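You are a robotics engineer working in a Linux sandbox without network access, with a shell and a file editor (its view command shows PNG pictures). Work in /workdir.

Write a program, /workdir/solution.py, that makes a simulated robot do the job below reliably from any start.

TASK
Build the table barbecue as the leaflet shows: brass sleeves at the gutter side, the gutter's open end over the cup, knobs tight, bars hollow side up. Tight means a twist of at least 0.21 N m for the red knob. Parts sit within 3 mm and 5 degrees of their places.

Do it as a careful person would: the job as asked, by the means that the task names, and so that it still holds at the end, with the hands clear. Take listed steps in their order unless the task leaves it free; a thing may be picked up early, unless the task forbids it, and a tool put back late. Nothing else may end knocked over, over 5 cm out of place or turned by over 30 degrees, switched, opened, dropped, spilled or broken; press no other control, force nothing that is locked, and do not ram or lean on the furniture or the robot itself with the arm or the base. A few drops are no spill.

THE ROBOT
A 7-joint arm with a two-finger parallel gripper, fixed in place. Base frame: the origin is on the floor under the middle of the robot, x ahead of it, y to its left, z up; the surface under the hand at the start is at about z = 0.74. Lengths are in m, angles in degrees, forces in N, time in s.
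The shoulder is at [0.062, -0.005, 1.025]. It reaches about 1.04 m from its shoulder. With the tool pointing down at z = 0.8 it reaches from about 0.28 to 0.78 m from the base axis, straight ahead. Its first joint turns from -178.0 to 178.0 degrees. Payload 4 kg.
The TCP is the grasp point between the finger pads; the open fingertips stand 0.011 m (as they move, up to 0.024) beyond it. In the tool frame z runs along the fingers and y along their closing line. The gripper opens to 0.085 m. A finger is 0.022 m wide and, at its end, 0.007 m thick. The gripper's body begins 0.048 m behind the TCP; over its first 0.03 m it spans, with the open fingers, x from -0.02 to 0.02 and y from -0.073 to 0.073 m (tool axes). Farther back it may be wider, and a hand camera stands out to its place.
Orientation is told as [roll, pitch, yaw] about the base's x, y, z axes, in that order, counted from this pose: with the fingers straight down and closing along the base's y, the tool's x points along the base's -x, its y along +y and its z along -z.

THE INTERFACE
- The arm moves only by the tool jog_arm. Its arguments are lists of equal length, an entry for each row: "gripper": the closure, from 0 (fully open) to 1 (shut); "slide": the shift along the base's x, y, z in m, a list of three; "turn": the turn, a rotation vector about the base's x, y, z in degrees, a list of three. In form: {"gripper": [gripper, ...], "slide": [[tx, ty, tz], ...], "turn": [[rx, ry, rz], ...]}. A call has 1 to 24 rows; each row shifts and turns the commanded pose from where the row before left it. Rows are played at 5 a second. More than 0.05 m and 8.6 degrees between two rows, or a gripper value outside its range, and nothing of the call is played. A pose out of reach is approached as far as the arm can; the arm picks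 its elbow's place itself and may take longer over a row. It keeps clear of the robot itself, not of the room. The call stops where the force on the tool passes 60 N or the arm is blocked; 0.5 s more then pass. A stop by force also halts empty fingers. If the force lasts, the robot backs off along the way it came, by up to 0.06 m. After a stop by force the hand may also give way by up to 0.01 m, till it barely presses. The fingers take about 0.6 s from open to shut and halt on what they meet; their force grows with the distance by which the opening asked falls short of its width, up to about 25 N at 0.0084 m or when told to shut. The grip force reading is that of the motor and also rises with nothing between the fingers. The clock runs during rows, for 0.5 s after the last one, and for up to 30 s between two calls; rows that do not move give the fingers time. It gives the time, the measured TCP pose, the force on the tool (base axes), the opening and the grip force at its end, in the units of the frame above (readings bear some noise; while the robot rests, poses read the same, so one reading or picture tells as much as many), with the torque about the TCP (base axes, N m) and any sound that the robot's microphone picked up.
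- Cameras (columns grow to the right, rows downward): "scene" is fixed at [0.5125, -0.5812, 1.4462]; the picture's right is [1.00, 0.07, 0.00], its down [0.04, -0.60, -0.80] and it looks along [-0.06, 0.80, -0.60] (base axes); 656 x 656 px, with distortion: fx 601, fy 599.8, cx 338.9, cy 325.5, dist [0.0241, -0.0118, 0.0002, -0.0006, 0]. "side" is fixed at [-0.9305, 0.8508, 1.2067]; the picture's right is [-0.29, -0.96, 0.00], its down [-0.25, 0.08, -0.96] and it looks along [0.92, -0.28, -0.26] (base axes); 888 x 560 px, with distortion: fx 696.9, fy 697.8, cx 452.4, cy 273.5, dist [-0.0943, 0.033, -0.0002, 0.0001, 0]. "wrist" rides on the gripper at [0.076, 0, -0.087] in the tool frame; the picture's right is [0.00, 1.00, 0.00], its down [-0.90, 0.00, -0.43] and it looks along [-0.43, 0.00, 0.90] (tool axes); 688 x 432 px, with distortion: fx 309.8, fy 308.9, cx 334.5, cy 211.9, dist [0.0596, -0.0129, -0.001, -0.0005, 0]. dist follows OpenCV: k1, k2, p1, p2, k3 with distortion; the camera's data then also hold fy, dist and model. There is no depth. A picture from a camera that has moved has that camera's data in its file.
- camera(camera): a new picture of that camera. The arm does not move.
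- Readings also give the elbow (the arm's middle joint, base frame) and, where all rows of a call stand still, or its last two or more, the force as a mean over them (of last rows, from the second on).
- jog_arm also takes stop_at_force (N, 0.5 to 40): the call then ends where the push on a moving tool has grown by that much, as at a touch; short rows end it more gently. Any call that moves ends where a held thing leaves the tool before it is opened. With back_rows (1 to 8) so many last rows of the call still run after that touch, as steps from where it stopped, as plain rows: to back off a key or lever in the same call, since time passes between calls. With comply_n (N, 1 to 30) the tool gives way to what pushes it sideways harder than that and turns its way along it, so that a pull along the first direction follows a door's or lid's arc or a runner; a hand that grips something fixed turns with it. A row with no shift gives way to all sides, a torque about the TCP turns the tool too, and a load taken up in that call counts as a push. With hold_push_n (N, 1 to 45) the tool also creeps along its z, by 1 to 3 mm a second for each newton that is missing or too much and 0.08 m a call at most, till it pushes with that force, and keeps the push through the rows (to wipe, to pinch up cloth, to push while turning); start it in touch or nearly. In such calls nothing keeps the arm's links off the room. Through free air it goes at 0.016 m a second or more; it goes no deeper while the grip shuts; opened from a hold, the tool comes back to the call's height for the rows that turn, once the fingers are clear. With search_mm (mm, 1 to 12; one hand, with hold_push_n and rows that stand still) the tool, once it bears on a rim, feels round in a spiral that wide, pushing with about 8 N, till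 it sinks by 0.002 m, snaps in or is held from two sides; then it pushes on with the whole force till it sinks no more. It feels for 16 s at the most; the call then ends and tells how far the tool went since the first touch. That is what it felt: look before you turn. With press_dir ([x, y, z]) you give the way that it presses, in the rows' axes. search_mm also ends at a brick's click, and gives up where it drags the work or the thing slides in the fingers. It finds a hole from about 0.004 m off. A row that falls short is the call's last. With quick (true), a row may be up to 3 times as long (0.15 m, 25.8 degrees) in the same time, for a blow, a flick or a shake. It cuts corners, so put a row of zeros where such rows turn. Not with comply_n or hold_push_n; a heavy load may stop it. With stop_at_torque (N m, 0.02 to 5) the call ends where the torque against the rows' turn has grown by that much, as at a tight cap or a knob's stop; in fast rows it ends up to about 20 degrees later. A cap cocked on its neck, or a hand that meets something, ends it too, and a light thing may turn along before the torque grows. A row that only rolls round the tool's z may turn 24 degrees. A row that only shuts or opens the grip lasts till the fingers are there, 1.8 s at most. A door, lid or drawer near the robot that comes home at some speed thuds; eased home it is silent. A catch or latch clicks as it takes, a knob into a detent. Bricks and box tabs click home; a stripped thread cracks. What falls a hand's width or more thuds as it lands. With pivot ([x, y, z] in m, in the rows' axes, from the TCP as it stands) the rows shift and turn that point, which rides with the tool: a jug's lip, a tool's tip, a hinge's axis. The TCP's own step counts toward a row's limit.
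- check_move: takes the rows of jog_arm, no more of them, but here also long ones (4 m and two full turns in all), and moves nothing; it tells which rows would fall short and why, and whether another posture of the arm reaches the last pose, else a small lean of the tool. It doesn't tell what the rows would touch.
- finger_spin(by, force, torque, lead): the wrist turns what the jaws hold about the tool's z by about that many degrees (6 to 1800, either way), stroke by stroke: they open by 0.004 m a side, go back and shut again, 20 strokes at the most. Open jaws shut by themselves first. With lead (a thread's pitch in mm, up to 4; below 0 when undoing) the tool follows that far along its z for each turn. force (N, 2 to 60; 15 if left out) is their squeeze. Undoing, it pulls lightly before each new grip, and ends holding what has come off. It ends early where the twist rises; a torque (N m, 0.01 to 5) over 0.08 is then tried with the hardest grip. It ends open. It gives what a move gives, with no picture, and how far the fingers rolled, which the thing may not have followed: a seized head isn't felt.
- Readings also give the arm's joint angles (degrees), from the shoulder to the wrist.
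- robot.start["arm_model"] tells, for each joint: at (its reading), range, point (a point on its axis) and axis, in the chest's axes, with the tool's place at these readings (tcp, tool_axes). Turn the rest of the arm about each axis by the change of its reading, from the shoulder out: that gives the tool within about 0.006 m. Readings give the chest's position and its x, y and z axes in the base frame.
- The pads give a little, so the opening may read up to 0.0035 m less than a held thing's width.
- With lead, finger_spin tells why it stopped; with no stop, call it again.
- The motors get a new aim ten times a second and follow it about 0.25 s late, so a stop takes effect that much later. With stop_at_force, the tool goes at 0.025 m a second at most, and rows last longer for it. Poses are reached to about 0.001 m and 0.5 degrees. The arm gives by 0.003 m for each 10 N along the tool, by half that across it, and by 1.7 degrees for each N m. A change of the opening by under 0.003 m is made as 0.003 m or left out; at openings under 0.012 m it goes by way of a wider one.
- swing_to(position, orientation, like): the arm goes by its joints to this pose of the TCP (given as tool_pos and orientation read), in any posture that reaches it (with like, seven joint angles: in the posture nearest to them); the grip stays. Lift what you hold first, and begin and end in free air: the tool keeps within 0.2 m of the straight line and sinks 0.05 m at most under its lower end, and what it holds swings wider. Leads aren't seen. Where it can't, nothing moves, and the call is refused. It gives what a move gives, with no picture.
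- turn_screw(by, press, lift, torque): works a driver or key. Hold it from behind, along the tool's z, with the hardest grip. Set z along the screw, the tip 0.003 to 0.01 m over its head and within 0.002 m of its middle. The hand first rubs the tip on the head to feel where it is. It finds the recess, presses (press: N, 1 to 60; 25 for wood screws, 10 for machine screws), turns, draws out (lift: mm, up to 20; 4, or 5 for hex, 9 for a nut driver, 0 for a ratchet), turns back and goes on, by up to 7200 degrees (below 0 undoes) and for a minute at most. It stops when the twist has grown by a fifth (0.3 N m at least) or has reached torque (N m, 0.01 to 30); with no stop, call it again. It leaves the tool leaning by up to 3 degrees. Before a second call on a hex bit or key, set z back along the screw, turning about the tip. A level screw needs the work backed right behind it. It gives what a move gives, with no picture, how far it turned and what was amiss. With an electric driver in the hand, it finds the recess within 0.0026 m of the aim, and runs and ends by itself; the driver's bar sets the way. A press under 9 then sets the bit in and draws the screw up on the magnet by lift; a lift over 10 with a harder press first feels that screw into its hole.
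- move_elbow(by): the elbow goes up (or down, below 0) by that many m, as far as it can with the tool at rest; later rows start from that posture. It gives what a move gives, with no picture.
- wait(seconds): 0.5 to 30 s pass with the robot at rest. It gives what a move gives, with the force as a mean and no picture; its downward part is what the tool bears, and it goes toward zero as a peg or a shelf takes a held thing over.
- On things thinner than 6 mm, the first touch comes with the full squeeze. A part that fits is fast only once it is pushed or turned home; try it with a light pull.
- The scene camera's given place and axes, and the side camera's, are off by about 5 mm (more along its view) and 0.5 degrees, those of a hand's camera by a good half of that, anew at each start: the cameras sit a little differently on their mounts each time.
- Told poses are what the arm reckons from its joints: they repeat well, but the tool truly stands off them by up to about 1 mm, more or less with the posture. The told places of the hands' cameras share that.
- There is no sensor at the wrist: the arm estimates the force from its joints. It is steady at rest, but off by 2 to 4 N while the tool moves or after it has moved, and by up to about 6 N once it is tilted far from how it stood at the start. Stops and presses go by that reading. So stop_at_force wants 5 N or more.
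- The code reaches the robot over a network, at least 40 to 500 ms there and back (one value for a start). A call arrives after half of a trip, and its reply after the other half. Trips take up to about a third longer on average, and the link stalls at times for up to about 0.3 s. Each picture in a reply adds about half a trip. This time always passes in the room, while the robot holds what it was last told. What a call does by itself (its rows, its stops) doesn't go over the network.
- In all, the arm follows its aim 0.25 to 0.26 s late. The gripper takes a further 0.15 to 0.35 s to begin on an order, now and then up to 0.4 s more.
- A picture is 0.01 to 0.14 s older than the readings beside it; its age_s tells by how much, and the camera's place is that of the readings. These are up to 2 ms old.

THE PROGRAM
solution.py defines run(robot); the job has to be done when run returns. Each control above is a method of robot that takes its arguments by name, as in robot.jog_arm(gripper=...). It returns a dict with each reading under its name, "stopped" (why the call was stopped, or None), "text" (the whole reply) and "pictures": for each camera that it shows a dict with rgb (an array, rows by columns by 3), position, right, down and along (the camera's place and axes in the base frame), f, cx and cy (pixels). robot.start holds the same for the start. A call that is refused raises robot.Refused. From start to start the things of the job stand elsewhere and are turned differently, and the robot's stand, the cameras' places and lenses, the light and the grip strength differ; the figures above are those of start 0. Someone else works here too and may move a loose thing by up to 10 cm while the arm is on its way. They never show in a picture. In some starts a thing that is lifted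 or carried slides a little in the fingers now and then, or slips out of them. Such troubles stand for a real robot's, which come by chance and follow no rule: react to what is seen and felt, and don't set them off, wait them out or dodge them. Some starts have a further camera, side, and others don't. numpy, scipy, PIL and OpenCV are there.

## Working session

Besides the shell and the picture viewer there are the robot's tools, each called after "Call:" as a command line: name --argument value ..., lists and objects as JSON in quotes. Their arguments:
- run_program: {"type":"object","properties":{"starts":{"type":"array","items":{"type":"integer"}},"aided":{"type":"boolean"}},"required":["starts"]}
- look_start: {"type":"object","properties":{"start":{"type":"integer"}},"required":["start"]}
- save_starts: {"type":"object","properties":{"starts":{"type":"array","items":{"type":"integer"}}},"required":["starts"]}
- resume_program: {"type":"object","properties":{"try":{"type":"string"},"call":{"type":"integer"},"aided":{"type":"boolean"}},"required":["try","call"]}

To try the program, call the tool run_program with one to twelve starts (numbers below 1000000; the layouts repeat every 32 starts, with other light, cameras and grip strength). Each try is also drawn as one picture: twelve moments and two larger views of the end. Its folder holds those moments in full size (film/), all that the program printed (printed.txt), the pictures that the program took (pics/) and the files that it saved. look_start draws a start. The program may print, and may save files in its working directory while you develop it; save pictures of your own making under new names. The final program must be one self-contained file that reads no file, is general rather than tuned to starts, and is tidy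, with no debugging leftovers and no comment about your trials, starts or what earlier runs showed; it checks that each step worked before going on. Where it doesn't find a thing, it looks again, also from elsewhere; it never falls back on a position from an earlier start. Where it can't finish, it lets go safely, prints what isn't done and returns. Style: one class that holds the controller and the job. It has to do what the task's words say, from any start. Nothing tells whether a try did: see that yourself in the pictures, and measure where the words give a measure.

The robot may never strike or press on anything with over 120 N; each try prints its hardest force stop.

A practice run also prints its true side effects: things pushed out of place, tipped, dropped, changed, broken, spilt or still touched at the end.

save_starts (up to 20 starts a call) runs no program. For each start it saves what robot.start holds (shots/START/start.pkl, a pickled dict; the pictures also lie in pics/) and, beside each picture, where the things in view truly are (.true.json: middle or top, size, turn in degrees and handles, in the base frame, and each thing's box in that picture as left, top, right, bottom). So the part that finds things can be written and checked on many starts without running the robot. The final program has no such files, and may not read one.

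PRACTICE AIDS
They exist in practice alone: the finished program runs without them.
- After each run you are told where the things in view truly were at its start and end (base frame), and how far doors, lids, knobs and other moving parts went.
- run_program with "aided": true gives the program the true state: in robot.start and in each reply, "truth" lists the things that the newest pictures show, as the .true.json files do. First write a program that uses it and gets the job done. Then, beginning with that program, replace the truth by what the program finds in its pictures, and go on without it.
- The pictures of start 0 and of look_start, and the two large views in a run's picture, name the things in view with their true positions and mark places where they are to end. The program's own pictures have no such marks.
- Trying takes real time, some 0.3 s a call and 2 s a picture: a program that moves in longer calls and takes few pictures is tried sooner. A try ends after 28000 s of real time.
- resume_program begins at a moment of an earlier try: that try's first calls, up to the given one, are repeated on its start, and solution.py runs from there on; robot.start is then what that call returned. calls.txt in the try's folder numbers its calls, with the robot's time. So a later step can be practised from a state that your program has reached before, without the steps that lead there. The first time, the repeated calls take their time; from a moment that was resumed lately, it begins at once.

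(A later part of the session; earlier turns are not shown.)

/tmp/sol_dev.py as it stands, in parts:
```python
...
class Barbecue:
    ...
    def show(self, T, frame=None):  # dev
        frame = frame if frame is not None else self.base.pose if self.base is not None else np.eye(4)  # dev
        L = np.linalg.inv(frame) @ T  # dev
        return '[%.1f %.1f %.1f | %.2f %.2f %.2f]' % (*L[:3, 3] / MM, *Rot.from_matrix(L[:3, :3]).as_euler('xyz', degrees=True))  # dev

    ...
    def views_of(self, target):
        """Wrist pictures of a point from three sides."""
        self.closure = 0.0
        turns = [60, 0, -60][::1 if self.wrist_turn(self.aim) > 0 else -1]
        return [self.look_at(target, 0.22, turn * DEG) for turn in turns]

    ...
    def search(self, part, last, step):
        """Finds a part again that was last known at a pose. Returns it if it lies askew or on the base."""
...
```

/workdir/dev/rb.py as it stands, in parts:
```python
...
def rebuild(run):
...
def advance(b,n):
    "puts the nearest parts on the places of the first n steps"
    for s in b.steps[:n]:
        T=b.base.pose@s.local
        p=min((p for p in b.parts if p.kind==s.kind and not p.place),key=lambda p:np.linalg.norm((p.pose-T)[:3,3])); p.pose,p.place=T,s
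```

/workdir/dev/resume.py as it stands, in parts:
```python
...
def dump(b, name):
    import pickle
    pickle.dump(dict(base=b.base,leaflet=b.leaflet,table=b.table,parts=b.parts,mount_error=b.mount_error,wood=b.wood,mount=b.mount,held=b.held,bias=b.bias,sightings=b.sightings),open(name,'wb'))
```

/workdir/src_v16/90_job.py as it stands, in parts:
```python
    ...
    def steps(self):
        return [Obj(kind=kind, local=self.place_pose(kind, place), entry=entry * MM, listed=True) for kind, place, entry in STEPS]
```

```bash
cd /workdir; sleep 15; tail -n +25 /tmp/q27.log | cut -c1-170; sed -n '/def tints/,$p' src/30_find.py
```

```text
20.1 384 MB     fallen bar ['0.60 0.00', '0.59 0.00', '0.36 0.00', '0.39 0.00']
20.1 384 MB     bar 0.7444184422492981 0.5971547346079588 2145 [-266.2 -147.5 0.0 | -0.00 0.00 90.73]
20.8 384 MB     fallen bar ['0.32 0.00', '0.33 0.00', '0.37 0.00', '0.29 0.00']
20.8 384 MB     bar 0.6683709025382996 0.32766509744252015 1931 [445.8 -100.6 -0.0 | 0.00 -0.00 92.67]
21.5 384 MB     fallen bar ['0.29 0.00', '0.30 0.00', '0.34 0.00', '0.34 0.00']
21.5 384 MB     bar 0.5777150392532349 0.2985641689728735 1905 [528.9 -45.1 -0.0 | 0.00 -0.00 103.32]
22.1 384 MB     fallen bar ['0.15 0.00', '0.14 0.00', '0.23 0.00', '0.19 0.00']
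22.1 384 MB     bar 0.4878160357475281 0.14551087378512173 1415 [-477.0 -312.3 -0.0 | -0.00 0.00 0.23]
22.8 384 MB     fallen bar ['0.21 0.00', '0.11 0.00', '0.36 0.00', '0.26 0.00']
22.8 384 MB     bar 0.4164978265762329 0.3614201018705504 773 [-51.7 -306.7 12.0 | 90.00 0.00 0.04]
23.5 384 MB     fallen bar ['0.31 0.00', '0.31 0.00', '0.29 0.00', '0.28 0.00']
23.5 384 MB     bar 0.41373956203460693 0.31470887753174864 1738 [-337.9 -134.8 -0.0 | 0.00 0.00 104.87]
25.7 384 MB     fallen rail ['0.63 0.00', '0.63 0.00', '0.48 0.00', '0.66 0.00']
25.7 384 MB     rail 0.8464981913566589 0.6317565648594918 1102 [444.5 -64.1 -0.0 | -0.00 -0.00 92.43]
26.2 384 MB     fallen rail ['0.71 0.00', '0.70 0.00', '0.52 0.00', '0.63 0.00']
26.2 384 MB     rail 0.7421383857727051 0.7054285014967757 1151 [523.2 -8.4 0.0 | 0.00 -0.00 103.24]
26.3 384 MB     rail 0.6079568862915039 0.33552019388561144 779 [-513.6 -96.0 0.0 | -0.00 -0.00 77.24]
26.3 384 MB     rail 0.5137124061584473 0.20053693261722919 1009 [-419.7 -200.4 -0.0 | 0.00 -0.00 84.35]
26.4 384 MB     rail 0.4556535482406616 0.2727014134385482 973 [-362.5 -99.9 -0.0 | -0.00 -0.00 89.21]
26.5 384 MB     rail 0.4450496435165405 0.23614493374379822 1122 [-223.8 -125.7 0.0 | -0.00 0.00 90.66]
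26.6 384 MB     rail 0.4353792369365692 0.26387751025170575 1237 [-268.9 -179.6 0.0 | -0.00 -0.00 90.69]
27.1 384 MB    gutter way [np.float64(40.7), np.float64(16.2)]
32.8 384 MB     fallen knob ['0.52 0.00', '0.50 0.00', '0.36 0.00', '0.30 0.00', '0.39 0.00', '0.50 0.00', '0.36 0.00', '0.30 0.00', '0.39 0.00']
32.8 384 MB     knob 0.6660979986190796 0.5183801408969506 364 [254.5 13.7 0.0 | -0.00 0.00 0.00]
36.9 384 MB     fallen knob ['0.57 0.00', '0.58 0.00', '0.35 0.00', '0.27 0.02', '0.28 0.01', '0.58 0.00', '0.42 0.00', '0.28 0.02', '0.25 0.01']
36.9 384 MB     knob 0.582817018032074 0.5780931841113078 384 [5.1 -277.5 0.0 | 0.00 0.00 0.00]
37.1 384 MB     knob 0.5468569397926331 0.625297110551391 390 [107.8 -256.3 -0.0 | -0.00 -0.00 -0.00]
37.2 384 MB     knob 0.4447609782218933 0.6454497505089783 434 [-147.5 -226.3 -0.0 | 0.00 -0.00 0.00]
38.4 384 MB     fallen cup ['0.41 0.00', '0.41 0.00', '0.39 0.00']
38.4 384 MB     cup 0.8394654989242554 0.40881708801355093 498 [350.3 113.6 0.0 | 0.00 -0.00 0.00]
38.9 384 MB     fallen cup ['0.05 0.00', '0.05 0.00', '0.17 0.00']
38.9 384 MB     cup 0.6206651329994202 0.17215950986003822 143 [-301.4 300.0 17.5 | 42.04 90.00 0.00]
    def tints(self, view):
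        """For each pixel, how likely it is to show each of the TINTS."""
        if view.tints is None:
            logs = np.log(view.rgb + 8)
            colour = np.dstack([logs[..., :2] - logs[..., 1:], logs[..., 1]])
            a, c = colour[..., 0], colour[..., 1]
            wood = (view.rgb[..., 0] > 100) & (c > 0.28) & (c < 0.65) & (c - a > 0.05) & (c - a < 0.33)
            camera = view.tool is None
            if wood.mean() > 0.1 or (camera not in self.wood and wood.any()):
                self.wood[camera] = np.median(colour[wood], axis=0)
            colour -= self.wood.get(camera, np.float32([0.25, 0.43, 5.0]))
            odds = {name: (1 + ((colour[..., :2] - np.float32(tint)) ** 2).sum(-1) / (6 * size ** 2)) ** -4 / size ** 2
                    for name, (tint, size) in TINTS.items()}
            dark = np.clip((-colour[..., 2] - 0.6) / 0.3, 0, 1) * (colour[..., 1] < 0.03)
            odds['grey'] += dark * (odds['wood'] + odds['clay'])
            odds['wood'] *= 1 - dark
            odds['clay'] *= 1 - dark
            total = sum(odds.values())
            view.tints = {name: value / total for name, value in odds.items()} | {'any': 1 - odds['wood'] / total}
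        return view.tints

    def clear_pixels(self, view, things):
        """1 for the pixels that show neither the hand nor one of the things."""
        key = [thing.pose.tobytes() for thing in things]
        if view.clear_of == key:
            return view.clear
        h, w = view.rgb.shape[:2]
        grid = np.stack(np.meshgrid(np.arange(1.5, w, 4), np.arange(1.5, h, 4)), -1)
        lens = np.array([[view.focal[0], 0, view.centre[0]], [0, view.focal[1], view.centre[1]], [0, 0, 1]])
        rays = cv2.undistortPoints(grid.reshape(-1, 1, 2), lens, view.dist)[:, 0]
        clear = ~self.covered(view, self.apply(self.eye(view), 2 * np.c_[rays, np.ones(len(rays))]), things)
        view.clear = cv2.resize(cv2.erode(clear.reshape(grid.shape[:2]).astype(np.float32), np.ones((3, 3))), (w, h))
        view.clear_of = key
        return view.clear

    def tint_map(self, tint, levels, views, ground, things=()):
        """How much the columns over points of the table show a tint; steep views count most."""
        total, weights = np.zeros(ground.shape[:2], np.float32), np.zeros(ground.shape[:2], np.float32)
        for view in views:
            both = np.dstack([self.tints(view)[tint], self.clear_pixels(view, things)])
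            low, high = (self.sample(both, self.project(view, ground + z * MM * UP)) for z in levels)
            rays = self.eye(view)[:3, 3] - ground
            weight = (np.minimum(low, high)[..., 1] > 0.99) * (rays[..., 2] ** 2 / (rays ** 2).sum(-1)) ** 3
            total += weight * np.minimum(low, high)[..., 0]
            weights += weight
        return total / np.maximum(weights, 1e-4)

    def ground(self, frame, xs, ys, margin=0.0):
        """A grid over the table: its coordinates in a level frame, and its points."""
        X, Y = np.meshgrid(*[np.arange(low - margin, high + margin, CELL) for low, high in (xs, ys)])
        return X, Y, self.apply(frame, np.dstack([X, Y, np.zeros_like(X)]))

    @staticmethod
    def stencil(kind, yaw):
        """A filter that gives 1 for a kind's footprint with bare table around it."""
        length, width = KINDS[kind].size
        n = math.ceil((math.hypot(length, width) / 2 + 16) * MM / CELL)
        X, Y = np.meshgrid(*[np.arange(-n, n + 1) * CELL / MM] * 2)
        x, y = np.abs(X * math.cos(yaw) + Y * math.sin(yaw)), np.abs(Y * math.cos(yaw) - X * math.sin(yaw))
        out = np.hypot(x, y) - width / 2 if length == width else np.maximum(x - length / 2, y - width / 2)
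        stress = 1 + 2 * (x > length / 2 - 10)
        inside, band = np.clip(0.5 - out / 2, 0, 1) * stress, np.clip(4 - np.abs(out - 6), 0, 1) * stress
        return (inside / inside.sum() - band / band.sum()).astype(np.float32)

    def candidates(self, kind, views, frame, xs, ys, count, things=(), any_tint=False):
        """The poses within xs and ys (m, in a level frame) where the colours suit a kind of part best."""
        X, Y, ground = self.ground(frame, xs, ys, KINDS[kind].size[0] * MM / 2 + 0.02)
        tint = self.tint_map('any' if any_tint else KINDS[kind].tint, KINDS[kind].levels, views, ground, things)
        if self.table is not None:
            tint *= self.on_table(ground)
        best, turn = np.full(X.shape, -1.0), np.zeros(X.shape)
        for yaw in [0.0] if KINDS[kind].round else np.arange(0, 180, 2.5) * DEG:
            score = cv2.filter2D(tint, -1, self.stencil(kind, yaw))
            turn[score > best] = yaw
            best = np.maximum(best, score)
        best[(X < xs[0]) | (X > xs[1]) | (Y < ys[0]) | (Y > ys[1])] = -1
        found = []
        while len(found) < count and best.max() > 0.12:
            at = np.unravel_index(best.argmax(), best.shape)
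            found.append(Obj(pose=frame @ self.pose([X[at], Y[at], 0], turn[at]), score=best[at]))
            dx, dy, c, s = X - X[at], Y - Y[at], math.cos(turn[at]), math.sin(turn[at])
            length, width = np.array(KINDS[kind].size) * MM
            best[(np.abs(dx * c + dy * s) < 0.7 * length) & (np.abs(dy * c - dx * s) < 0.7 * width)] = -1
        return found

    def on_table(self, points, margin=0.0):
        local = self.apply(np.linalg.inv(self.table.pose), points)[..., :2]
        return ((local > self.table.bounds[0] + margin) & (local < self.table.bounds[1] - margin)).all(-1)

    def measure_table(self, views):
        """The table's bounds, in a frame that lies where the base now stands."""
        X, Y, ground = self.ground(self.base.pose, (-0.9, 0.9), (-0.5, 0.4))
        wood = self.tint_map('wood', (0, 0), views, ground) > 0.6
        xs, ys = X[0, wood.sum(0) > 30], Y[wood.sum(1) > 60, 0]
        self.table = Obj(pose=self.base.pose, bounds=np.array([[xs.min(), ys.min()], [xs.max(), ys.max()]]))

    def find_leaflet(self, scene, views):
        """The leaflet behind the base, by its outline."""
        shape, free = self.shapes['leaflet'], [0.05, 0.05, 0, 0.01, 0, 0.15]
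        starts = [self.base.pose @ self.pose([x, y, 0], yaw * DEG)
                  for x in np.arange(-0.12, 0.13, 0.04) for y in (0.12, 0.155, 0.19) for yaw in (-6, 6)]
        rough = max((self.fit(shape, T, [scene], free, reaches=(16, 10, 6, 4)) for T in starts), key=lambda f: f.share)
        best = max((self.fit(shape, rough.pose @ self.pose([0, y, 0]), views, free, [self.base], (12, 8, 4, 2))
                    for y in (-0.015, 0, 0.015)), key=lambda f: f.share)
        self.log('leaflet', rough.share, self.show(rough.pose), best.share, best.seen, self.show(best.pose))  # dev
        self.leaflet = Obj(kind='leaflet', pose=best.pose)

    def fit_lying(self, kind, T, views, others, slack=0.005, reaches=(5, 3, 2, 1.5), slide=0.0):
        """Fits a part that rests on something level."""
        if self.tilt_of(kind, T) % 180:
            free = [slack, slack, 0, 0, 0, (30 if KINDS[kind].round else 6) * slack]
            return self.fit(self.shapes[kind], T, views, free, others, reaches, level=True)
        return self.fit_part(kind, T, views, [slack, slack, 0, 0, 0, 6 * slack], others, reaches, slide)

    def resting(self, kind, tilt):
        """The pose of a part that rests at a tilt (degrees), along x and with its middle over the origin."""
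        T = self.pose(turn=Rot.from_euler('y' if KINDS[kind].round else 'x', tilt, degrees=True).as_matrix())
        if tilt:
            T[:3, 3] = *(-WAISTS[kind] * MM * T[:2, 2]), -(self.shapes[kind].skin @ T[2, :3]).min()
        return T

    def footing(self, kind, T):
        """The level frame on the table in which a part at pose T rests."""
        return T @ np.linalg.inv(self.resting(kind, self.tilt_of(kind, T)))

    @staticmethod
    def tilt_of(kind, T):
        """Which of its resting tilts a part at pose T has."""
        return min(TILTS.get(kind, (0,)), key=lambda tilt: abs(math.cos(tilt * DEG) - T[2, 2]))

    def end_for_end(self, kind, T):
        """The pose of a round part, turned over about its middle."""
        return T @ self.pose(2 * WAISTS[kind] * MM * UP, turn=np.diag([1.0, -1.0, -1.0]))

    def fit_resting(self, kind, T, views, others):
        """Fits a part that rests on the table near T; where that leaves doubt, it tries it other ways up."""
        def merit(fit):
            toppled = bool(self.tilt_of(kind, fit.pose))
            return fit.share + 0.3 * self.boss_shows(kind, fit.pose, views) - (0.05 if small else 0.12) * toppled

        fits, small = [self.fit_lying(kind, T, views, others)], KINDS[kind].round
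        if kind not in TILTS or fits[0].seen <= 40 or fits[0].share > (CLEAR_FIT if small else 0.8):
            return fits[0]
        for _ in range(1 + (kind == 'knob')):
            for tilt in TILTS[kind]:
                yaws = range(0, 360, 360 if tilt % 180 == 0 else 20 if small else 180)
                starts = [self.footing(kind, T) @ self.pose(yaw=yaw * DEG) @ self.resting(kind, tilt) for yaw in yaws]
                rough = sorted((self.fit_lying(kind, P, views, others, reaches=(7, 4)) for P in starts), key=merit)
                fits.append(max((self.fit_lying(kind, fit.pose, views, others) for fit in rough[-3:]), key=merit))
            T = max(fits, key=merit).pose
        self.log('    fallen', kind, ['%.2f %.2f' % (fit.share, self.boss_shows(kind, fit.pose, views)) for fit in fits])  # dev
        return max(fits, key=merit)

    def boss_shows(self, kind, T, views):
        """How much brass the views show where the boss of a knob at pose T would be in sight."""
        if kind != 'knob':
            return 0.0
        a = np.arange(24) * math.pi / 12
        local = np.vstack([np.c_[r * np.cos(a), r * np.sin(a), np.full(24, z)] for r, z in ((6.5, 0), (8.7, 3))]) * MM
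        shown = [0.0]
        for view in views:
            seen = ~self.hidden(self.shapes[kind].solids, local, self.apply(np.linalg.inv(T), self.eye(view)[:3, 3]))
            tint = self.sample(self.tints(view)['brass'], self.project(view, self.apply(T, local))[None])[0]
            shown.append((tint * seen).sum() / 24)
        return max(shown)

    def gutter_way(self, T, views, others):
        """The gutter's pose, turned end for end if its open end shows on the other side."""
        ways = [self.fit_lying('gutter', T @ self.pose(yaw=yaw), views, others, 0.002, (3, 2, 1.5)).pose
                for yaw in (0, math.pi)]
        self.log('   gutter way', [round(self.ends_match('gutter', way, views, others), 1) for way in ways])  # dev
        return max(ways, key=lambda way: self.ends_match('gutter', way, views, others))

    def steepest(self, views, T, count):
        """The views that look most steeply at a place and have it in the clear."""
        def rank(view):
            spot, ray = T[None, :3, 3], self.eye(view)[:3, 3] - T[:3, 3]
            shown = self.in_frame(view, self.project(view, spot), 15) & ~self.covered(view, spot, [self.leaflet])
            return 2 * shown[0] + ray[2] / np.linalg.norm(ray)
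        return sorted(views, key=rank)[-count:]

    def missing(self, kind):
        return KINDS[kind].count - sum(part.kind == kind for part in self.parts)

    def sight(self, kind, views, xs, ys, any_tint):
        """Where parts of a kind may be, within xs and ys: a list of (merit, kind, pose)."""
        found, wanted, small = [], self.missing(kind), KINDS[kind].round
        for guess in self.candidates(kind, views, self.table.pose, xs, ys, wanted + 5, self.things(), any_tint):
            best = self.steepest(views, guess.pose, 3)
            fit = (self.fit_resting if wanted > 0 else self.fit_lying)(kind, guess.pose, best, self.things())
            self.log('   ', kind, guess.score, fit.share, fit.seen, self.show(fit.pose))  # dev
            wanted -= fit.share >= CLEAR_FIT
            least = 0.33 if kind == 'knob' else 0.45 if small else 0.55 if self.tilt_of(kind, fit.pose) else 0.33
            if fit.seen > 40 and fit.share > max(least, 0.53 * any_tint) and fit.share + guess.score > 0.65:
                found.append((fit.share + guess.score, kind, fit.pose))
        return found

    def find_parts(self, views, xs, ys):
        """Looks within xs and ys (table's frame) for the parts that the list lacks, the long ones first.

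        Glare can take a small part's colour; so at last it tries whatever is not wood.
        """
        for small, any_tint in ((False, False), (True, False), (True, True)):
            found = []
            for kind in list(KINDS)[1:]:
                if KINDS[kind].round == small and self.missing(kind) > 0:
                    found += self.sight(kind, views, xs, ys, any_tint)
            for _, kind, T in sorted(found, key=lambda entry: -entry[0]):
                if self.missing(kind) > 0 and not any(self.overlap(kind, T, part) for part in self.parts):
                    T = self.gutter_way(T, views, self.things()) if kind == 'gutter' and T[2, 2] > 0.5 else T
                    self.parts.append(Obj(kind=kind, pose=T, place=None))

    def overlap(self, kind, T, thing):
        """Whether a part at pose T would stand inside a thing."""
        inner, outer = self.shapes[kind], self.shapes[thing.kind]
        spine = np.linspace([inner.low[0], 0, inner.high[2]], [inner.high[0], 0, inner.high[2]], 40) * (0.9, 0, 0.5)
        spine = self.apply(np.linalg.inv(thing.pose) @ T, spine)
        return ((spine > outer.low) & (spine < outer.high)).all(1).mean() > 0.15

    def things(self, but=None):
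        return [self.base, self.leaflet] + [part for part in self.parts if part is not but]
```

```bash
cd /workdir; tail -n +51 /tmp/q27.log | cut -c1-170; ps aux | grep q27 | head -3; free -m
```

```text
37.1 384 MB     knob 0.5468569397926331 0.625297110551391 390 [107.8 -256.3 -0.0 | -0.00 -0.00 -0.00]
37.2 384 MB     knob 0.4447609782218933 0.6454497505089783 434 [-147.5 -226.3 -0.0 | 0.00 -0.00 0.00]
38.4 384 MB     fallen cup ['0.41 0.00', '0.41 0.00', '0.39 0.00']
38.4 384 MB     cup 0.8394654989242554 0.40881708801355093 498 [350.3 113.6 0.0 | 0.00 -0.00 0.00]
38.9 384 MB     fallen cup ['0.05 0.00', '0.05 0.00', '0.17 0.00']
38.9 384 MB     cup 0.6206651329994202 0.17215950986003822 143 [-301.4 300.0 17.5 | 42.04 90.00 0.00]
39.4 384 MB     fallen cup ['0.07 0.00', '0.08 0.00', '0.19 0.00']
39.4 384 MB     cup 0.5672129988670349 0.1913631957923512 100 [579.6 150.9 17.5 | -90.35 90.00 0.00]
39.9 384 MB     fallen cup ['0.02 0.00', '0.03 0.00', '0.15 0.00']
39.9 384 MB     cup 0.5521520972251892 0.15116741008368628 307 [-582.3 -330.8 17.5 | -68.16 90.00 0.00]
40.5 384 MB     fallen cup ['0.05 0.00', '0.05 0.00', '0.11 0.00']
40.5 384 MB     cup 0.5185767412185669 0.11458461339721311 159 [579.5 61.4 17.5 | -89.87 90.00 0.00]
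41.0 384 MB     fallen cup ['0.06 0.00', '0.06 0.00', '0.17 0.00']
41.0 384 MB     cup 0.502123236656189 0.1741813307983526 115 [579.4 91.7 17.5 | -89.63 90.00 0.00]
41.5 384 MB     brass sleeve 0.6137762069702148 0.8261937181895316 233 [-173.7 -286.5 0.0 | 0.00 0.00 0.00]
41.6 384 MB     brass sleeve 0.5870632529258728 0.8121378550858017 231 [-75.9 -276.0 0.0 | 0.00 -0.00 0.00]
41.6 384 MB     brass sleeve 0.17811857163906097 0.01455170808020714 135 [192.6 321.1 -0.0 | 0.00 0.00 0.00]
41.6 384 MB     brass sleeve 0.1744457483291626 0.03545168879437133 194 [186.2 285.1 0.0 | -0.00 -0.00 0.00]
41.7 384 MB     brass sleeve 0.16342513263225555 0.013050276395866126 349 [302.4 271.2 -0.0 | 0.00 0.00 -0.00]
41.7 384 MB     brass sleeve 0.12289783358573914 0.025392623027407073 185 [200.2 285.0 0.0 | -0.00 -0.00 -0.00]
42.8 384 MB     fallen black sleeve ['0.23 0.00', '0.23 0.00', '0.27 0.00']
42.8 384 MB     black sleeve 0.7077543139457703 0.22817572751324514 384 [348.8 121.9 -0.0 | 0.00 0.00 -0.00]
42.8 384 MB     black sleeve 0.6773888468742371 0.7878641621279088 255 [60.4 -259.1 -0.0 | -0.00 0.00 -0.00]
42.9 384 MB     black sleeve 0.6560786962509155 0.9649805447470817 257 [150.8 -279.6 -0.0 | 0.00 0.00 -0.00]
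42.9 384 MB     black sleeve 0.4887024164199829 0.08911575966337931 102 [-283.9 296.7 -0.0 | 0.00 -0.00 -0.00]
42.9 384 MB     black sleeve 0.4218350052833557 0.10058109720081379 129 [-284.3 274.1 0.0 | 0.00 0.00 0.00]
43.0 384 MB     black sleeve 0.37425723671913147 0.02606353140838955 189 [-585.8 -321.3 0.0 | 0.00 -0.00 -0.00]
43.0 384 MB     black sleeve 0.32927441596984863 0.07170042111517033 309 [346.0 -313.9 -0.0 | 0.00 -0.00 -0.00]
agent    13423  0.0  0.0   7696  3196 ?        S    22:58   0:00 timeout 300 python q27.py
agent    13482  0.0  0.0   4320  2664 ?        S    22:58   0:00 grep q27
               total        used        free      shared  buff/cache   available
Mem:            3984         706        3019          13         512        3277
Swap:              0           0           0
```

```bash
cd /workdir/dev; cat > q28.py <<'E'
from rb import *
run='052_start221'; b=rebuild(run); advance(b,3)
b.log=lambda *a:print(*[round(x,2) if isinstance(x,float) else x for x in a])
part=[p for p in b.parts if p.kind=='gutter'][0]; print(b.show(part.pose))
V=views_of(b,run,(153,155,158))
b.views_of=lambda s:V
W=iter([views_of(b,run,(161,163,165,167,170,172)),views_of(b,run,(175,177,179,181,184,186))])
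b.table_views=lambda t=0:next(W)
t=time.time(); print(b.search(part,part.pose,b.steps[3]),time.time()-t)
for p in b.parts:
    if p.kind=='gutter': print(b.show(p.pose))
pickle.dump(dict(base=b.base,leaflet=b.leaflet,table=b.table,parts=b.parts,mount_error=b.mount_error,wood=b.wood,mount=b.mount),open('/tmp/s221.pkl','wb'))
E
timeout 400 python q28.py 2>&1 | cut -c1-160; echo ------; tail -n +80 /tmp/q27.log | cut -c1-170
```

```text
[-22.4 -190.4 0.0 | 0.00 0.00 -179.89]
NOTE follow 0.7 [0.9 0.1 -0.0 | -0.00 -0.00 0.00]
   askew -286.0 0.4 1544 [-53.6 -150.7 2.3 | -4.23 -0.94 -177.81]
   askew -58.68 0.47 1625 [-21.4 -128.1 22.3 | 1.04 10.88 -177.42]
   askew -121.93 0.44 1547 [-19.4 -128.2 23.8 | 1.73 10.86 -177.42]
   askew -57.03 0.48 1618 [-18.8 -128.0 19.6 | 1.02 10.19 -177.43]
   askew 76.96 0.57 1542 [-44.0 -127.5 1.2 | -5.86 10.02 -178.16]
   askew -29.59 0.55 1507 [-17.5 -126.8 7.8 | -4.15 7.86 -178.43]
   askew 176.05 0.63 1528 [-45.4 -127.8 5.0 | -2.32 4.61 -177.39]
   askew 15.73 0.52 1456 [-44.8 -130.1 3.3 | 7.74 7.31 -177.55]
   askew -323.34 0.38 1318 [-27.0 -115.0 77.8 | -84.20 8.82 -176.82]
   askew -485.95 0.25 1288 [-0.4 -133.3 27.3 | -83.98 11.92 -176.63]
   askew -454.41 0.33 1233 [-36.1 -115.4 69.4 | -88.28 2.54 -177.78]
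   askew -385.93 0.29 1076 [-35.5 -136.3 4.2 | -85.28 3.34 -178.19]
   askew 342.05 0.73 1496 [-59.2 -128.4 0.3 | -3.35 1.08 -177.76]
   askew 392.11 0.73 1496 [-57.6 -128.1 1.8 | -3.95 -0.53 -177.77]
   askew 446.57 0.73 1510 [-58.6 -128.2 0.8 | -3.72 2.00 -177.77]
   askew 11.4 0.52 1459 [-44.9 -130.3 0.6 | 8.59 4.77 -177.51]
   askew -465.91 0.39 1049 [3.2 -160.4 16.7 | 95.95 6.19 -177.26]
   askew -452.3 0.39 1058 [2.3 -160.4 17.4 | 95.94 8.02 -177.09]
   askew -322.85 0.44 1077 [-30.6 -162.1 6.4 | 94.83 3.56 -178.21]
   askew -286.05 0.45 1065 [-30.8 -162.1 7.4 | 94.61 3.12 -178.16]
   askew 68.7 0.55 1518 [-59.3 -125.8 3.5 | -19.53 2.85 -178.18]
   askew 535.1 0.77 1493 [-57.1 -128.3 0.2 | -3.05 0.45 -177.78]
   askew 540.69 0.7 1577 [-57.1 -129.6 -0.5 | 0.75 0.58 -177.85]
   askew 269.43 0.65 1488 [-58.0 -130.1 -3.9 | 4.49 -0.08 -177.67]
   askew -434.69 0.38 1100 [-11.7 -127.1 46.3 | -178.49 11.11 -177.45]
   askew -670.99 0.28 1174 [-24.6 -149.1 45.3 | -174.49 17.70 -175.88]
   askew -417.58 0.37 1027 [6.1 -126.3 47.0 | -178.43 12.27 -177.55]
   askew -482.63 0.39 1141 [-56.1 -152.3 2.7 | -175.63 -0.74 -177.80]
   askew 145.64 0.6 1556 [-59.9 -127.2 -7.1 | -9.81 -0.24 -177.91]
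   askew 566.06 0.77 1493 [-57.1 -128.4 0.0 | -2.88 0.50 -177.78]
   askew 546.53 0.71 1577 [-57.0 -129.6 -0.5 | 0.81 0.56 -177.85]
   askew 243.45 0.64 1491 [-57.9 -130.1 -4.0 | 4.82 -0.19 -177.65]
    fallen gutter ['0.74 0.00', '0.74 0.00', '0.34 0.00', '0.50 0.00']
   gutter way [np.float64(34.1), np.float64(7.1)]
    fallen gutter ['0.74 0.00', '0.74 0.00', '0.29 0.00', '0.49 0.00']
rescan {}
None 85.97567892074585
[-57.1 -129.4 -0.0 | 0.00 0.00 -177.81]
------
46.8 384 MB     cup 0.7058500051498413 0.40881708801355093 498 [350.3 113.6 0.0 | 0.00 -0.00 0.00]
47.3 384 MB     fallen cup ['0.05 0.00', '0.05 0.00', '0.17 0.00']
47.3 384 MB     cup 0.6324924230575562 0.17215950986003822 143 [-301.4 300.0 17.5 | 42.04 90.00 0.00]
47.9 384 MB     fallen cup ['0.09 0.00', '0.09 0.00', '0.19 0.00']
47.9 384 MB     cup 0.5648443698883057 0.19135787949692865 100 [579.6 151.0 17.5 | -90.33 90.00 0.00]
48.7 384 MB     fallen cup ['0.02 0.00', '0.03 0.00', '0.15 0.00']
48.7 384 MB     cup 0.544904887676239 0.15116741008368628 307 [-582.3 -330.8 17.5 | -68.16 90.00 0.00]
49.4 384 MB     fallen cup ['0.05 0.00', '0.05 0.00', '0.11 0.00']
49.4 384 MB     cup 0.5163572430610657 0.11458461339721311 159 [579.5 61.4 17.5 | -89.87 90.00 0.00]
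49.9 384 MB     fallen cup ['0.07 0.00', '0.07 0.00', '0.19 0.00']
49.9 384 MB     cup 0.4983671009540558 0.18561718425679097 117 [579.4 111.9 17.5 | -89.56 90.00 0.00]
49.9 384 MB rescan {'cup': 1}
51.3 397 MB     fallen bar ['0.74 0.00', '0.74 0.00', '0.58 0.00', '0.36 0.00']
52.7 397 MB     fallen bar ['0.70 0.00', '0.70 0.00', '0.43 0.00', '0.34 0.00']
53.9 397 MB     fallen bar ['0.76 0.00', '0.76 0.00', '0.42 0.00', '0.24 0.00']
54.6 397 MB     fallen rail ['0.63 0.00', '0.63 0.00', '0.46 0.00', '0.59 0.00']
55.8 397 MB     fallen bar ['0.78 0.00', '0.78 0.00', '0.45 0.00', '0.27 0.00']
56.9 397 MB     fallen bar ['0.71 0.00', '0.71 0.00', '0.48 0.00', '0.30 0.00']
57.7 397 MB     fallen gutter ['0.63 0.00', '0.63 0.00', '0.50 0.00', '0.59 0.00']
62.1 422 MB     fallen knob ['0.59 0.00', '0.59 0.00', '0.36 0.01', '0.37 0.01', '0.26 0.00', '0.60 0.00', '0.36 0.01', '0.38 0.01', '0.27 0.00']
68.1 477 MB     fallen knob ['0.60 0.00', '0.59 0.00', '0.36 0.01', '0.33 0.02', '0.36 0.00', '0.59 0.00', '0.37 0.01', '0.38 0.01', '0.26 0.00']
68.1 477 MB     knob 0.6331551671028137 0.5960573261998979 387 [5.2 -278.2 0.0 | 0.00 0.00 0.00]
69.0 479 MB     fallen cup ['0.61 0.00', '0.61 0.00', '0.42 0.00']
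69.0 479 MB     cup 0.874435544013977 0.6114488231834861 393 [349.3 114.1 0.0 | -0.00 0.00 -0.00]
69.7 479 MB     fallen cup ['0.10 0.00', '0.10 0.00', '0.15 0.00']
69.7 479 MB     cup 0.5968751907348633 0.10354432087688453 333 [-582.7 -302.8 0.0 | -0.00 -0.00 0.00]
70.4 479 MB     fallen cup ['0.05 0.00', '0.07 0.00', '0.14 0.00']
70.4 479 MB     cup 0.5833882093429565 0.13524870517424303 284 [195.5 -297.1 17.5 | -139.82 90.00 0.00]
71.2 479 MB     fallen cup ['0.07 0.00', '0.07 0.00', '0.16 0.00']
71.2 479 MB     cup 0.46311044692993164 0.15695238051791385 237 [-431.4 -286.3 17.5 | 71.99 90.00 0.00]
71.9 479 MB     fallen cup ['0.09 0.00', '0.10 0.00', '0.21 0.00']
71.9 479 MB     cup 0.44908902049064636 0.21106686889407786 256 [-168.0 -329.3 17.5 | -103.62 90.00 0.00]
72.6 479 MB     fallen cup ['0.06 0.00', '0.07 0.00', '0.11 0.00']
72.6 479 MB     cup 0.43886327743530273 0.0666505459238712 289 [-380.4 -311.5 0.0 | 0.00 -0.00 -0.00]
72.6 479 MB rescan {}
72.6 479 MB bar [-515.6 -131.8 0.0 | -0.00 -0.00 77.27]
72.6 479 MB bar [-361.4 -135.6 0.0 | -0.00 0.00 89.29]
72.6 479 MB bar [-413.7 -167.4 0.0 | -0.00 0.00 85.69]
72.6 479 MB bar [-216.3 -160.5 0.0 | 0.00 0.00 90.66]
72.6 479 MB rail [443.9 -64.0 -0.0 | -0.00 0.00 92.63]
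72.6 479 MB rail [522.6 -8.1 0.0 | -0.00 0.00 103.30]
72.6 479 MB bar [-316.4 -134.5 0.0 | -0.00 0.00 91.88]
72.6 479 MB bar [-266.8 -146.3 0.0 | -0.00 0.00 90.82]
72.6 479 MB brick [323.9 -173.9 0.0 | 0.00 -0.00 89.57]
72.6 479 MB gutter [20.8 -211.6 -0.0 | -0.00 -0.00 -0.36]
72.6 479 MB brick [247.4 -149.0 -0.0 | 0.00 -0.00 91.58]
72.6 479 MB black sleeve [150.3 -279.3 -0.0 | -0.00 0.00 -0.00]
72.6 479 MB black sleeve [59.1 -259.6 -0.0 | -0.00 0.00 -0.00]
72.6 479 MB brass sleeve [-173.8 -286.6 0.0 | 0.00 0.00 0.00]
72.6 479 MB brass sleeve [-75.6 -276.2 0.0 | 0.00 -0.00 -0.00]
72.6 479 MB knob [254.9 13.6 -0.0 | -0.00 0.00 -0.00]
72.6 479 MB knob [107.7 -256.6 -0.0 | -0.00 -0.00 -0.00]
72.6 479 MB knob [-148.2 -226.4 0.0 | -0.00 -0.00 -0.00]
72.6 479 MB cup [349.3 114.1 0.0 | -0.00 0.00 -0.00]
72.6 479 MB knob [5.2 -278.2 0.0 | 0.00 0.00 0.00]
True
72.6 479 MB done
```

```bash
cd /workdir; sed -n '96,$p' src/70_handle.py; cat dev/x21.py dev/x9.py; sed -n '/def path/,/def tool_with/p;/def rise/,/def look(/p' src/40_arm.py
```

```text
    def see_held(self, view):
        """Checks how the part sits in the hand, and follows a slide. False if it is gone."""
        if not self.holding():
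            return False
        kind, T = self.held.part.kind, view.tool @ self.held.grip
        sunk = 0.001 * np.array([0.1, 0.5, 4, 5, 5, 0] if KINDS[kind].round else [2, 0.4, 2, 5, 40, 4])
        reaches = (10, 6, 4, 3, 2)
        fit = max((self.fit_part(kind, self.shifted(T, -drop * UP), [view], sunk, (), reaches, 0.008)
                   for drop in (0, 0.004, 0.008)), key=lambda fit: fit.share)
        if KINDS[kind].round and self.held.pushed:
            pushed = self.fit_part(kind, fit.pose, [view], [0.002, 0.001, 0.002, 0.05, 0.1, 0], (), reaches)
            fit = pushed if pushed.share > fit.share + 0.12 else fit
        before, after = (self.project(view, self.apply(P, fit.local)) for P in (T, fit.pose))
        moved = np.linalg.norm(after - before, axis=1).mean() if fit.seen else 0.0
        self.log('  held', fit.share, fit.seen, self.show(fit.pose, T), 'px', moved, '' if KINDS[kind].round else self.ends_match(kind, fit.pose, [view]))  # dev
        if fit.share > 0.35 and (self.held.pushed or (fit.pose - T)[2, 3] < 0.0025):
            seen = fit.pose if moved > 2.5 else self.shifted(T, min((fit.pose - T)[2, 3], 0.0) * UP)
            self.held.grip = np.linalg.inv(view.tool) @ seen
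        return True

    def see_base(self, views, known):
        """The base's pose as it shows from here; None if it is not near its known one."""
        others = [part for part in self.parts if not (self.held and part is self.held.part)]
        if self.held:
            others.append(Obj(kind=self.held.part.kind, pose=views[-1].tool @ self.held.grip))
        free = [0.001, 0.001, 0.0005, 0.0005, 0.0005, 0.001]
        fit = self.fit(self.shapes['base'], known, views, free, others, (6, 4, 3, 2))
        self.log('  base', fit.share, fit.seen, self.show(fit.pose))  # dev
        return fit.pose if fit.share > 0.28 or fit.seen < 100 else None

    def tool_at(self, plan, base, rise):
        """The tool pose that has the held part rise (m) over its planned goal."""
        return self.shifted(base @ plan.goal, rise * UP) @ np.linalg.inv(self.held.grip)

    def bring(self, plan):
        """Carries the held part to just over its place. Returns the base's pose as seen there, or None."""
        step, base = plan.step, self.base.pose
        over = self.within_reach(self.tool_at(plan, base, step.entry + 0.02))
        arrived = self.travel(over)
        if arrived and step.kind == 'knob' and step.listed and self.state['joint angles'][5] < 0:
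            self.straighten()
            arrived = self.travel(over)
        if not arrived:
            return None
        for rise, tolerance in ((0.008, 1.0), (0.004, 0.3 * MM)):
            view = self.look()
            if not self.see_held(view):
                return None
            base = self.see_base([view], self.grounded(base)) if step.listed else base
            if base is None:
                self.log('NOTE bring no base')  # dev
                return None
            if not self.settle(self.tool_at(plan, base, step.entry + rise), tolerance, stop_at_force=15):
                self.log('NOTE bring', self.state['stopped'])  # dev
                return None
        self.log('  over', self.show(self.tool @ self.held.grip, base @ plan.goal), self.state['force'])  # dev
        return self.grounded(base)

    def bear(self, **options):
        """Lets the hand sink till it bears; with search_mm it feels round for a held part's post."""
        self.play([self.aim] * 3, **BEARING, **options)
        self.log('  felt' if options else '  borne', self.state['force'], self.state['stopped'], [t for t in self.state['text'].split('\n') if 'went' in t])  # dev
        self.aim = self.tool.copy()

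    def set_in(self, plan, base):
        """Sets the held part down from over its place. True if it went in."""
        step, rest, past = plan.step, 0.0, 0.0025
        if step.kind == 'knob' and step.listed:
            rest, past = THREAD_LENGTH - 0.0008, 0.0017
        elif step.kind == 'rail' and plan.roll > 5 * DEG:
            # A tipped rail would bind farther down the posts; let go here, it rights itself and slides down.
            tip = plan.roll
            rest, past = step.entry - ((9.3 * math.cos(tip) - 7.6) / math.sin(tip) + 9 * math.sin(tip)) * MM, 0.0

        def gap():
            self.log('  set', (self.tool - self.tool_at(plan, base, rest))[2, 3] / MM, self.show(self.tool @ self.held.grip, base @ plan.goal), self.state['force'], self.state['stopped'])  # dev
            return (self.tool - self.tool_at(plan, base, rest))[2, 3]

        self.lower(self.tool_at(plan, base, rest), past)
        self.held.pushed = gap() > 0.0018 and step.listed
        if not (self.held.pushed and self.see_held(self.look())):
            return self.holding()
        self.bear()
        if step.kind in ON_POSTS and gap() > max(0.0018, step.entry - rest - 0.006):
            self.bear(search_mm=3.5)
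        if gap() > 0.006:
            self.lower(self.tool_at(plan, base, rest), past)
            if gap() > 0.0028:
                self.bear()
        return self.holding() and gap() < 0.0028

    def put(self, plan):
        """Brings the held part to its place and sets it in. True if it went in."""
        for _ in range(3):
            base = self.bring(plan)
            if base is None:
                return False
            if self.set_in(plan, base):
                return True
            if not self.holding():
                return False
            self.move(self.tool_at(plan, base, plan.step.entry + 0.012), pace=0.01)
        return False

    def put_aside(self):
        """Puts the held part down on a free piece of the table. True if it stands there."""
        part, grip = self.held.part, np.linalg.inv(self.held.grip)
        for _, spot in zip(range(60), self.free_spots(part)):
            cost, goal, _ = self.best_release(spot, grip, self.things(but=part))
            if cost < math.inf:
                part.pose = goal
                return self.put(Obj(step=spot, roll=0.0, goal=np.linalg.inv(self.base.pose) @ goal))
        return False

    def let_go(self, spare=0.006):
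        """Opens a little, and draws the hand up and away."""
        if self.held:
            self.set_opening(min(max(self.width, self.held.width) + spare, FULL_OPENING))
        self.held = None
        self.rise(0.035, pace=0.015)
        self.rise(0.065)
        self.set_opening(FULL_OPENING)

    def let_fall(self):
        """Lets go of a part that stands on its edge, drawing the lower finger out level from under it."""
        end = self.drawn_out(self.aim)
        for spare in np.arange(1, 7) * 0.004:
            self.set_opening(self.held.width + spare)
            self.rise(0.002 * abs(end[2, 1]))
        self.held = None
        self.move(end, pace=0.005)
        self.let_go()
        self.straighten()

    def misfit(self, part, local, views):
        """How far a part is from a pose of the base's frame, as a share of what is allowed; inf if it does not show."""
        base, others = self.see_base(views, self.base.pose), self.things(but=part)
        if base is None:
            return math.inf
        want = base @ local
        fit = self.fit_part(part.kind, want, views, [0.002, 0.002, 0.001, 0.02, 0.01, 0.01], others, slide=0.01)
        self.log('  placed', fit.share, fit.seen, self.show(fit.pose, want), '' if KINDS[part.kind].round else self.ends_match(part.kind, fit.pose, views, others))  # dev
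        if fit.share < 0.42 or fit.seen < 30:
            return math.inf
        part.pose = fit.pose
        if part.kind == 'gutter' and self.angle_between(self.gutter_way(fit.pose, views, others), fit.pose) > 90:
            part.pose = fit.pose @ self.pose(yaw=math.pi)
        return max(np.linalg.norm((part.pose - want)[:3, 3]) / (3 * MM), self.angle_between(part.pose, want) / 5)

    def inspect(self, part, local):
        """Like misfit; where one picture leaves doubt, it looks from three sides."""
        part.pose = self.base.pose @ local
        misfit = self.misfit(part, local, [self.look()])
        if misfit > 0.6:
            part.pose = self.base.pose @ local
            views = self.views_of(part.pose[:3, 3])
            self.follow_base(views)
            misfit = self.misfit(part, local, views)
        return misfit

import warnings; warnings.simplefilter("ignore")
class Dev(Barbecue):
    NAMES={'firebrick':'brick','fat cup':'cup','fat gutter':'gutter','notched rail':'rail','short brass sleeve':'brass sleeve','long black sleeve':'black sleeve','grill bar':'bar'}
    def truths(self):
        d={}
        for cam in ('scene','wrist'):
            for t in self.robot.camera(camera=cam).get('truth') or []:
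                d[t['name'],tuple(t['centre'])]=t
        return list(d.values())
    def tell(self,kind):
        if 'truth' not in self.robot.start: return
        B=np.linalg.inv(self.base.pose)
        self.log('NOTE truth',[(self.apply(B,t['centre'])/MM).round().astype(int).tolist()+[t['tilt']] for t in self.truths() if self.NAMES.get(t['name'],'knob')==kind and not any(p.kind==kind and np.linalg.norm(p.pose[:2,3]-t['centre'][:2])<0.003 and not t['tilt']>6 for p in self.parts)])
    def after(self,step,done):
        k=step.number-1
        self.log('DONE',k,done,np.round(self.state['joint angles'])); dump(self,'state%d.pkl'%k)
    def grade(self):
        if 'truth' not in self.robot.start or self.base is None: return
        import json
        T=self.truths(); json.dump(dict(truth=T,base=self.base.pose.tolist()),open('end.json','w'))

class Arm:
    """opens the fingers once on the way, over the base"""
    def __init__(s,robot): s.r=robot; s.b=None; s.armed=None
    def __getattr__(s,k): return getattr(s.r,k)
    def jog_arm(s,**a):
        b=s.b
        if s.armed is not None and b.held:
            p=np.array(b.state['tool_pos'])+np.cumsum(a['slide'],0); g=(b.tool@b.held.grip-b.tool)[:3,3]
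            L=b.apply(np.linalg.inv(b.base.pose),p+g)
            d=np.linalg.norm(L[:,:2]-s.goal,axis=1); k=np.nonzero(d<s.armed)[0]
            if len(k):
                k=max(int(k[0])-1,0); s.armed=None; n=min(k+4,24)
                z=[[0,0,0]]*4
                r=s.r.jog_arm(gripper=[b.closure]*k+[b.closure-0.22]*(n-k),slide=(a['slide']+z)[:n],turn=(a['turn']+z)[:n])
                r=dict(r); r['stopped']='the held thing left the tool (test)'; b.closure-=0.22
                return r
        return s.r.jog_arm(**a)
class Drop(Dev):
    left=0
    def bring(self,plan):
        st=plan.step
        if st.listed and self.left>0:
            self.left-=1; self.robot.goal=st.local[:2,3]
            self.robot.armed=self.rng.uniform(0.03,0.11); self.log('NOTE drop within',self.robot.armed)
            dump(self,'drop%d_%d.pkl'%(st.number,self.left))
        r=super().bring(plan); self.robot.armed=None
        return r
    def push(self,plan):
        self.log('NOTE push width',plan.width); return super().push(plan)
    def build(self):
        if not self.survey(): return
        self.rng=rng=np.random.default_rng(int(abs(self.base.pose[0,3])*1e6))
        self.tighten=self.quick
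        for n in (rng.choice([5,7]),11,13):
            step=self.steps[n-1]; self.left=1
            if n==13: step=self.steps[12]
            done=self.install(step); self.after(step,done)
            if self.state['time']>650: break
        self.steps=[]
    def quick(self,part,step,left):
        self.inspect=lambda *a:0.0
        return True
    def finish(self,plan,allowed):
        r=super().finish(plan,allowed); self.__dict__.pop('inspect',None); return r

def run(robot):
    a=Arm(robot); b=Drop(a); a.b=b
    try: b.run()
    except Exception:
        import traceback; b.log('NOTE CRASH',traceback.format_exc()); print(traceback.format_exc()[-600:])
    b.grade()
import warnings; warnings.simplefilter("ignore")

class Dev(Barbecue):
    NAMES={'firebrick':'brick','fat cup':'cup','fat gutter':'gutter','notched rail':'rail','short brass sleeve':'brass sleeve','long black sleeve':'black sleeve','grill bar':'bar'}
    def truths(self):
        d={}
        for cam in ('scene','wrist'):
            for t in self.robot.camera(camera=cam).get('truth') or []:
                d[t['name'],tuple(t['centre'])]=t
        return list(d.values())
    def tell(self,kind):
        if 'truth' not in self.robot.start: return
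        B=np.linalg.inv(self.base.pose)
        self.log('NOTE truth',[(self.apply(B,t['centre'])/MM).round().astype(int).tolist()+[t['tilt']] for t in self.truths() if self.NAMES.get(t['name'],'knob')==kind and not any(p.kind==kind and np.linalg.norm(p.pose[:2,3]-t['centre'][:2])<0.003 and not t['tilt']>6 for p in self.parts)])
    def after(self,step,done):
        k=step.number-1
        self.log('DONE',k,done,np.round(self.state['joint angles'])); dump(self,'state%d.pkl'%k)
    def grade(self):
        if 'truth' not in self.robot.start or self.base is None: return
        import json
        T=self.truths(); json.dump(dict(truth=T,base=self.base.pose.tolist()),open('end.json','w'))

def run(robot):
    b=Dev(robot)
    try: b.run()
    except Exception:
        import traceback; b.log('NOTE CRASH',traceback.format_exc()); print(traceback.format_exc()[-600:])
    b.grade()
    def path(self, start, goal, pace):
        """Poses from start to goal, pace (m) apart at most, round the shoulder and clear of the wrist's stop."""
        (yaw0, lean0), (yaw1, lean1) = self.yaw_and_lean(start), self.yaw_and_lean(goal)
        lean0, lean1 = Rot.from_euler('z', -yaw0).apply(lean0), Rot.from_euler('z', -yaw1).apply(lean1)
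        p0, p1 = start[:3, 3], goal[:3, 3]
        sweep = wrap(self.bearing(p1) - self.bearing(p0))
        wrist = self.wrist_turn(start)
        if abs(wrist) > 2.4:
            joint = self.state['joint angles'][6] * DEG
            wrist = joint + wrap(wrist - joint) if self.angle_between(start, self.tool) < 10 else wrist
        turn = self.wrist_turn(goal) - wrist + sweep
        if self.angle_between(start, goal) < 12 and abs(sweep) < 0.2:
            turn = wrap(yaw1 - yaw0)
        r0, r1 = (np.linalg.norm((p - self.shoulder)[:2]) for p in (p0, p1))
        length = math.hypot(np.linalg.norm(p1 - p0), 0.3 * sweep * max(r0, r1) * (abs(sweep) > 0.5))
        n = max(1, math.ceil(length / pace - 1e-6), math.ceil((abs(turn) + np.linalg.norm(lean1 - lean0)) / (8 * DEG)))
        poses = []
        for t in np.arange(1, n + 1) / n:
            p = p0 + t * (p1 - p0)
            if abs(sweep) > 0.5:
                a, r = self.bearing(p0) + t * sweep, r0 + t * (r1 - r0)
                p[:2] = self.shoulder[:2] + r * np.array([math.cos(a), math.sin(a)])
            yaw = yaw0 + t * turn
            poses.append(self.hand_pose(p, yaw, Rot.from_euler('z', yaw).apply(lean0 + t * (lean1 - lean0))))
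        return poses

    def room(self, T):
        """The clearance of the hand, and of what it holds, at a tool pose."""
        things = self.things(but=self.held and self.held.part)
        least = self.clearance(self.hand_shape(self.width), T, things)
        if self.held:
            least = min(least, self.clearance(self.shapes[self.held.part.kind], T @ self.held.grip, things))
        return least

    def travel(self, goal):
        """Goes to a pose through free air. True if it got there, with what it held."""
        pace = 0.03 if self.held else 0.04
        for _ in range(2):
            if not self.near(self.tool, self.aim, 2 * MM, 1):
                self.aim = self.tool.copy()
            way = self.route(goal, 0.6 * pace)
            stop = self.move(*way, pace=pace)
            if stop: self.log('NOTE travel', stop[:60], np.round(self.state['joint angles']))  # dev
            if self.held and not self.holding():
                # The arm stops about two rows after the part has left the fingers.
                reached = np.argmin([np.linalg.norm((T - self.tool)[:3, 3]) for T in way])
                self.held.lost_at = way[max(reached - 2, 0)]
                return False
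            if not stop:
                return True
            self.rise(0.03)
            self.straighten()
        return False

    def tool_with(self, joints):
    def rise(self, height, **options):
        return self.move(self.within_reach(self.shifted(self.aim, height * UP)), **options)

    def play(self, poses, **options):
        """Sends poses as rows; returns why the arm stopped, or None."""
        for k in range(0, len(poses), 24):
            chain = [self.aim] + poses[k:k + 24]
            steps = list(zip(chain, chain[1:]))
            self.aim = chain[-1]
            self.note(self.robot.jog_arm(
                gripper=[self.closure] * len(steps),
                slide=[(b[:3, 3] - a[:3, 3]).tolist() for a, b in steps],
                turn=[Rot.from_matrix(b[:3, :3] @ a[:3, :3].T).as_rotvec(degrees=True).tolist() for a, b in steps],
                **options))
            if self.trace: self.log('      jog', len(steps), ((self.tool - chain[-1])[:3, 3] / MM).round(1), 'moved', ((chain[-1] - chain[0])[:3, 3] / MM).round(1), '%.2f' % self.angle_between(self.tool, chain[-1]), self.state['stopped'])  # dev
            if self.state['stopped'] or self.aim is not chain[-1]:
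                return self.state['stopped'] or 'fell short'
        return None

    def move(self, *goals, pace=0.04, **options):
        poses = []
        for goal in goals:
            poses += self.path(poses[-1] if poses else self.aim, goal, pace)
        return self.play(poses, **options)

    @staticmethod
    def shifted(T, shift):
        T = T.copy()
        T[:3, 3] += shift
        return T

    def set_opening(self, width):
        self.closure = float(np.clip(1 - width / FULL_OPENING, 0, 1))
        self.play([self.aim])

    def settle(self, goal, tolerance, **options):
        """Brings the measured pose onto a goal nearby. False if something stopped it."""
        if self.move(self.shifted(goal, (self.aim - self.tool)[:3, 3]), pace=0.01, **options):
            return False
        for _ in range(3):
            if self.near(self.tool, goal, tolerance, 0.2):
                break
            error = Rot.from_matrix(goal[:3, :3] @ self.tool[:3, :3].T).as_rotvec()
            turn = Rot.from_rotvec(0.7 * error).as_matrix() @ self.aim[:3, :3]
            self.move(self.pose(self.aim[:3, 3] + 0.7 * (goal - self.tool)[:3, 3], turn=turn))
        return True

    def look(self, camera='wrist'):
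```

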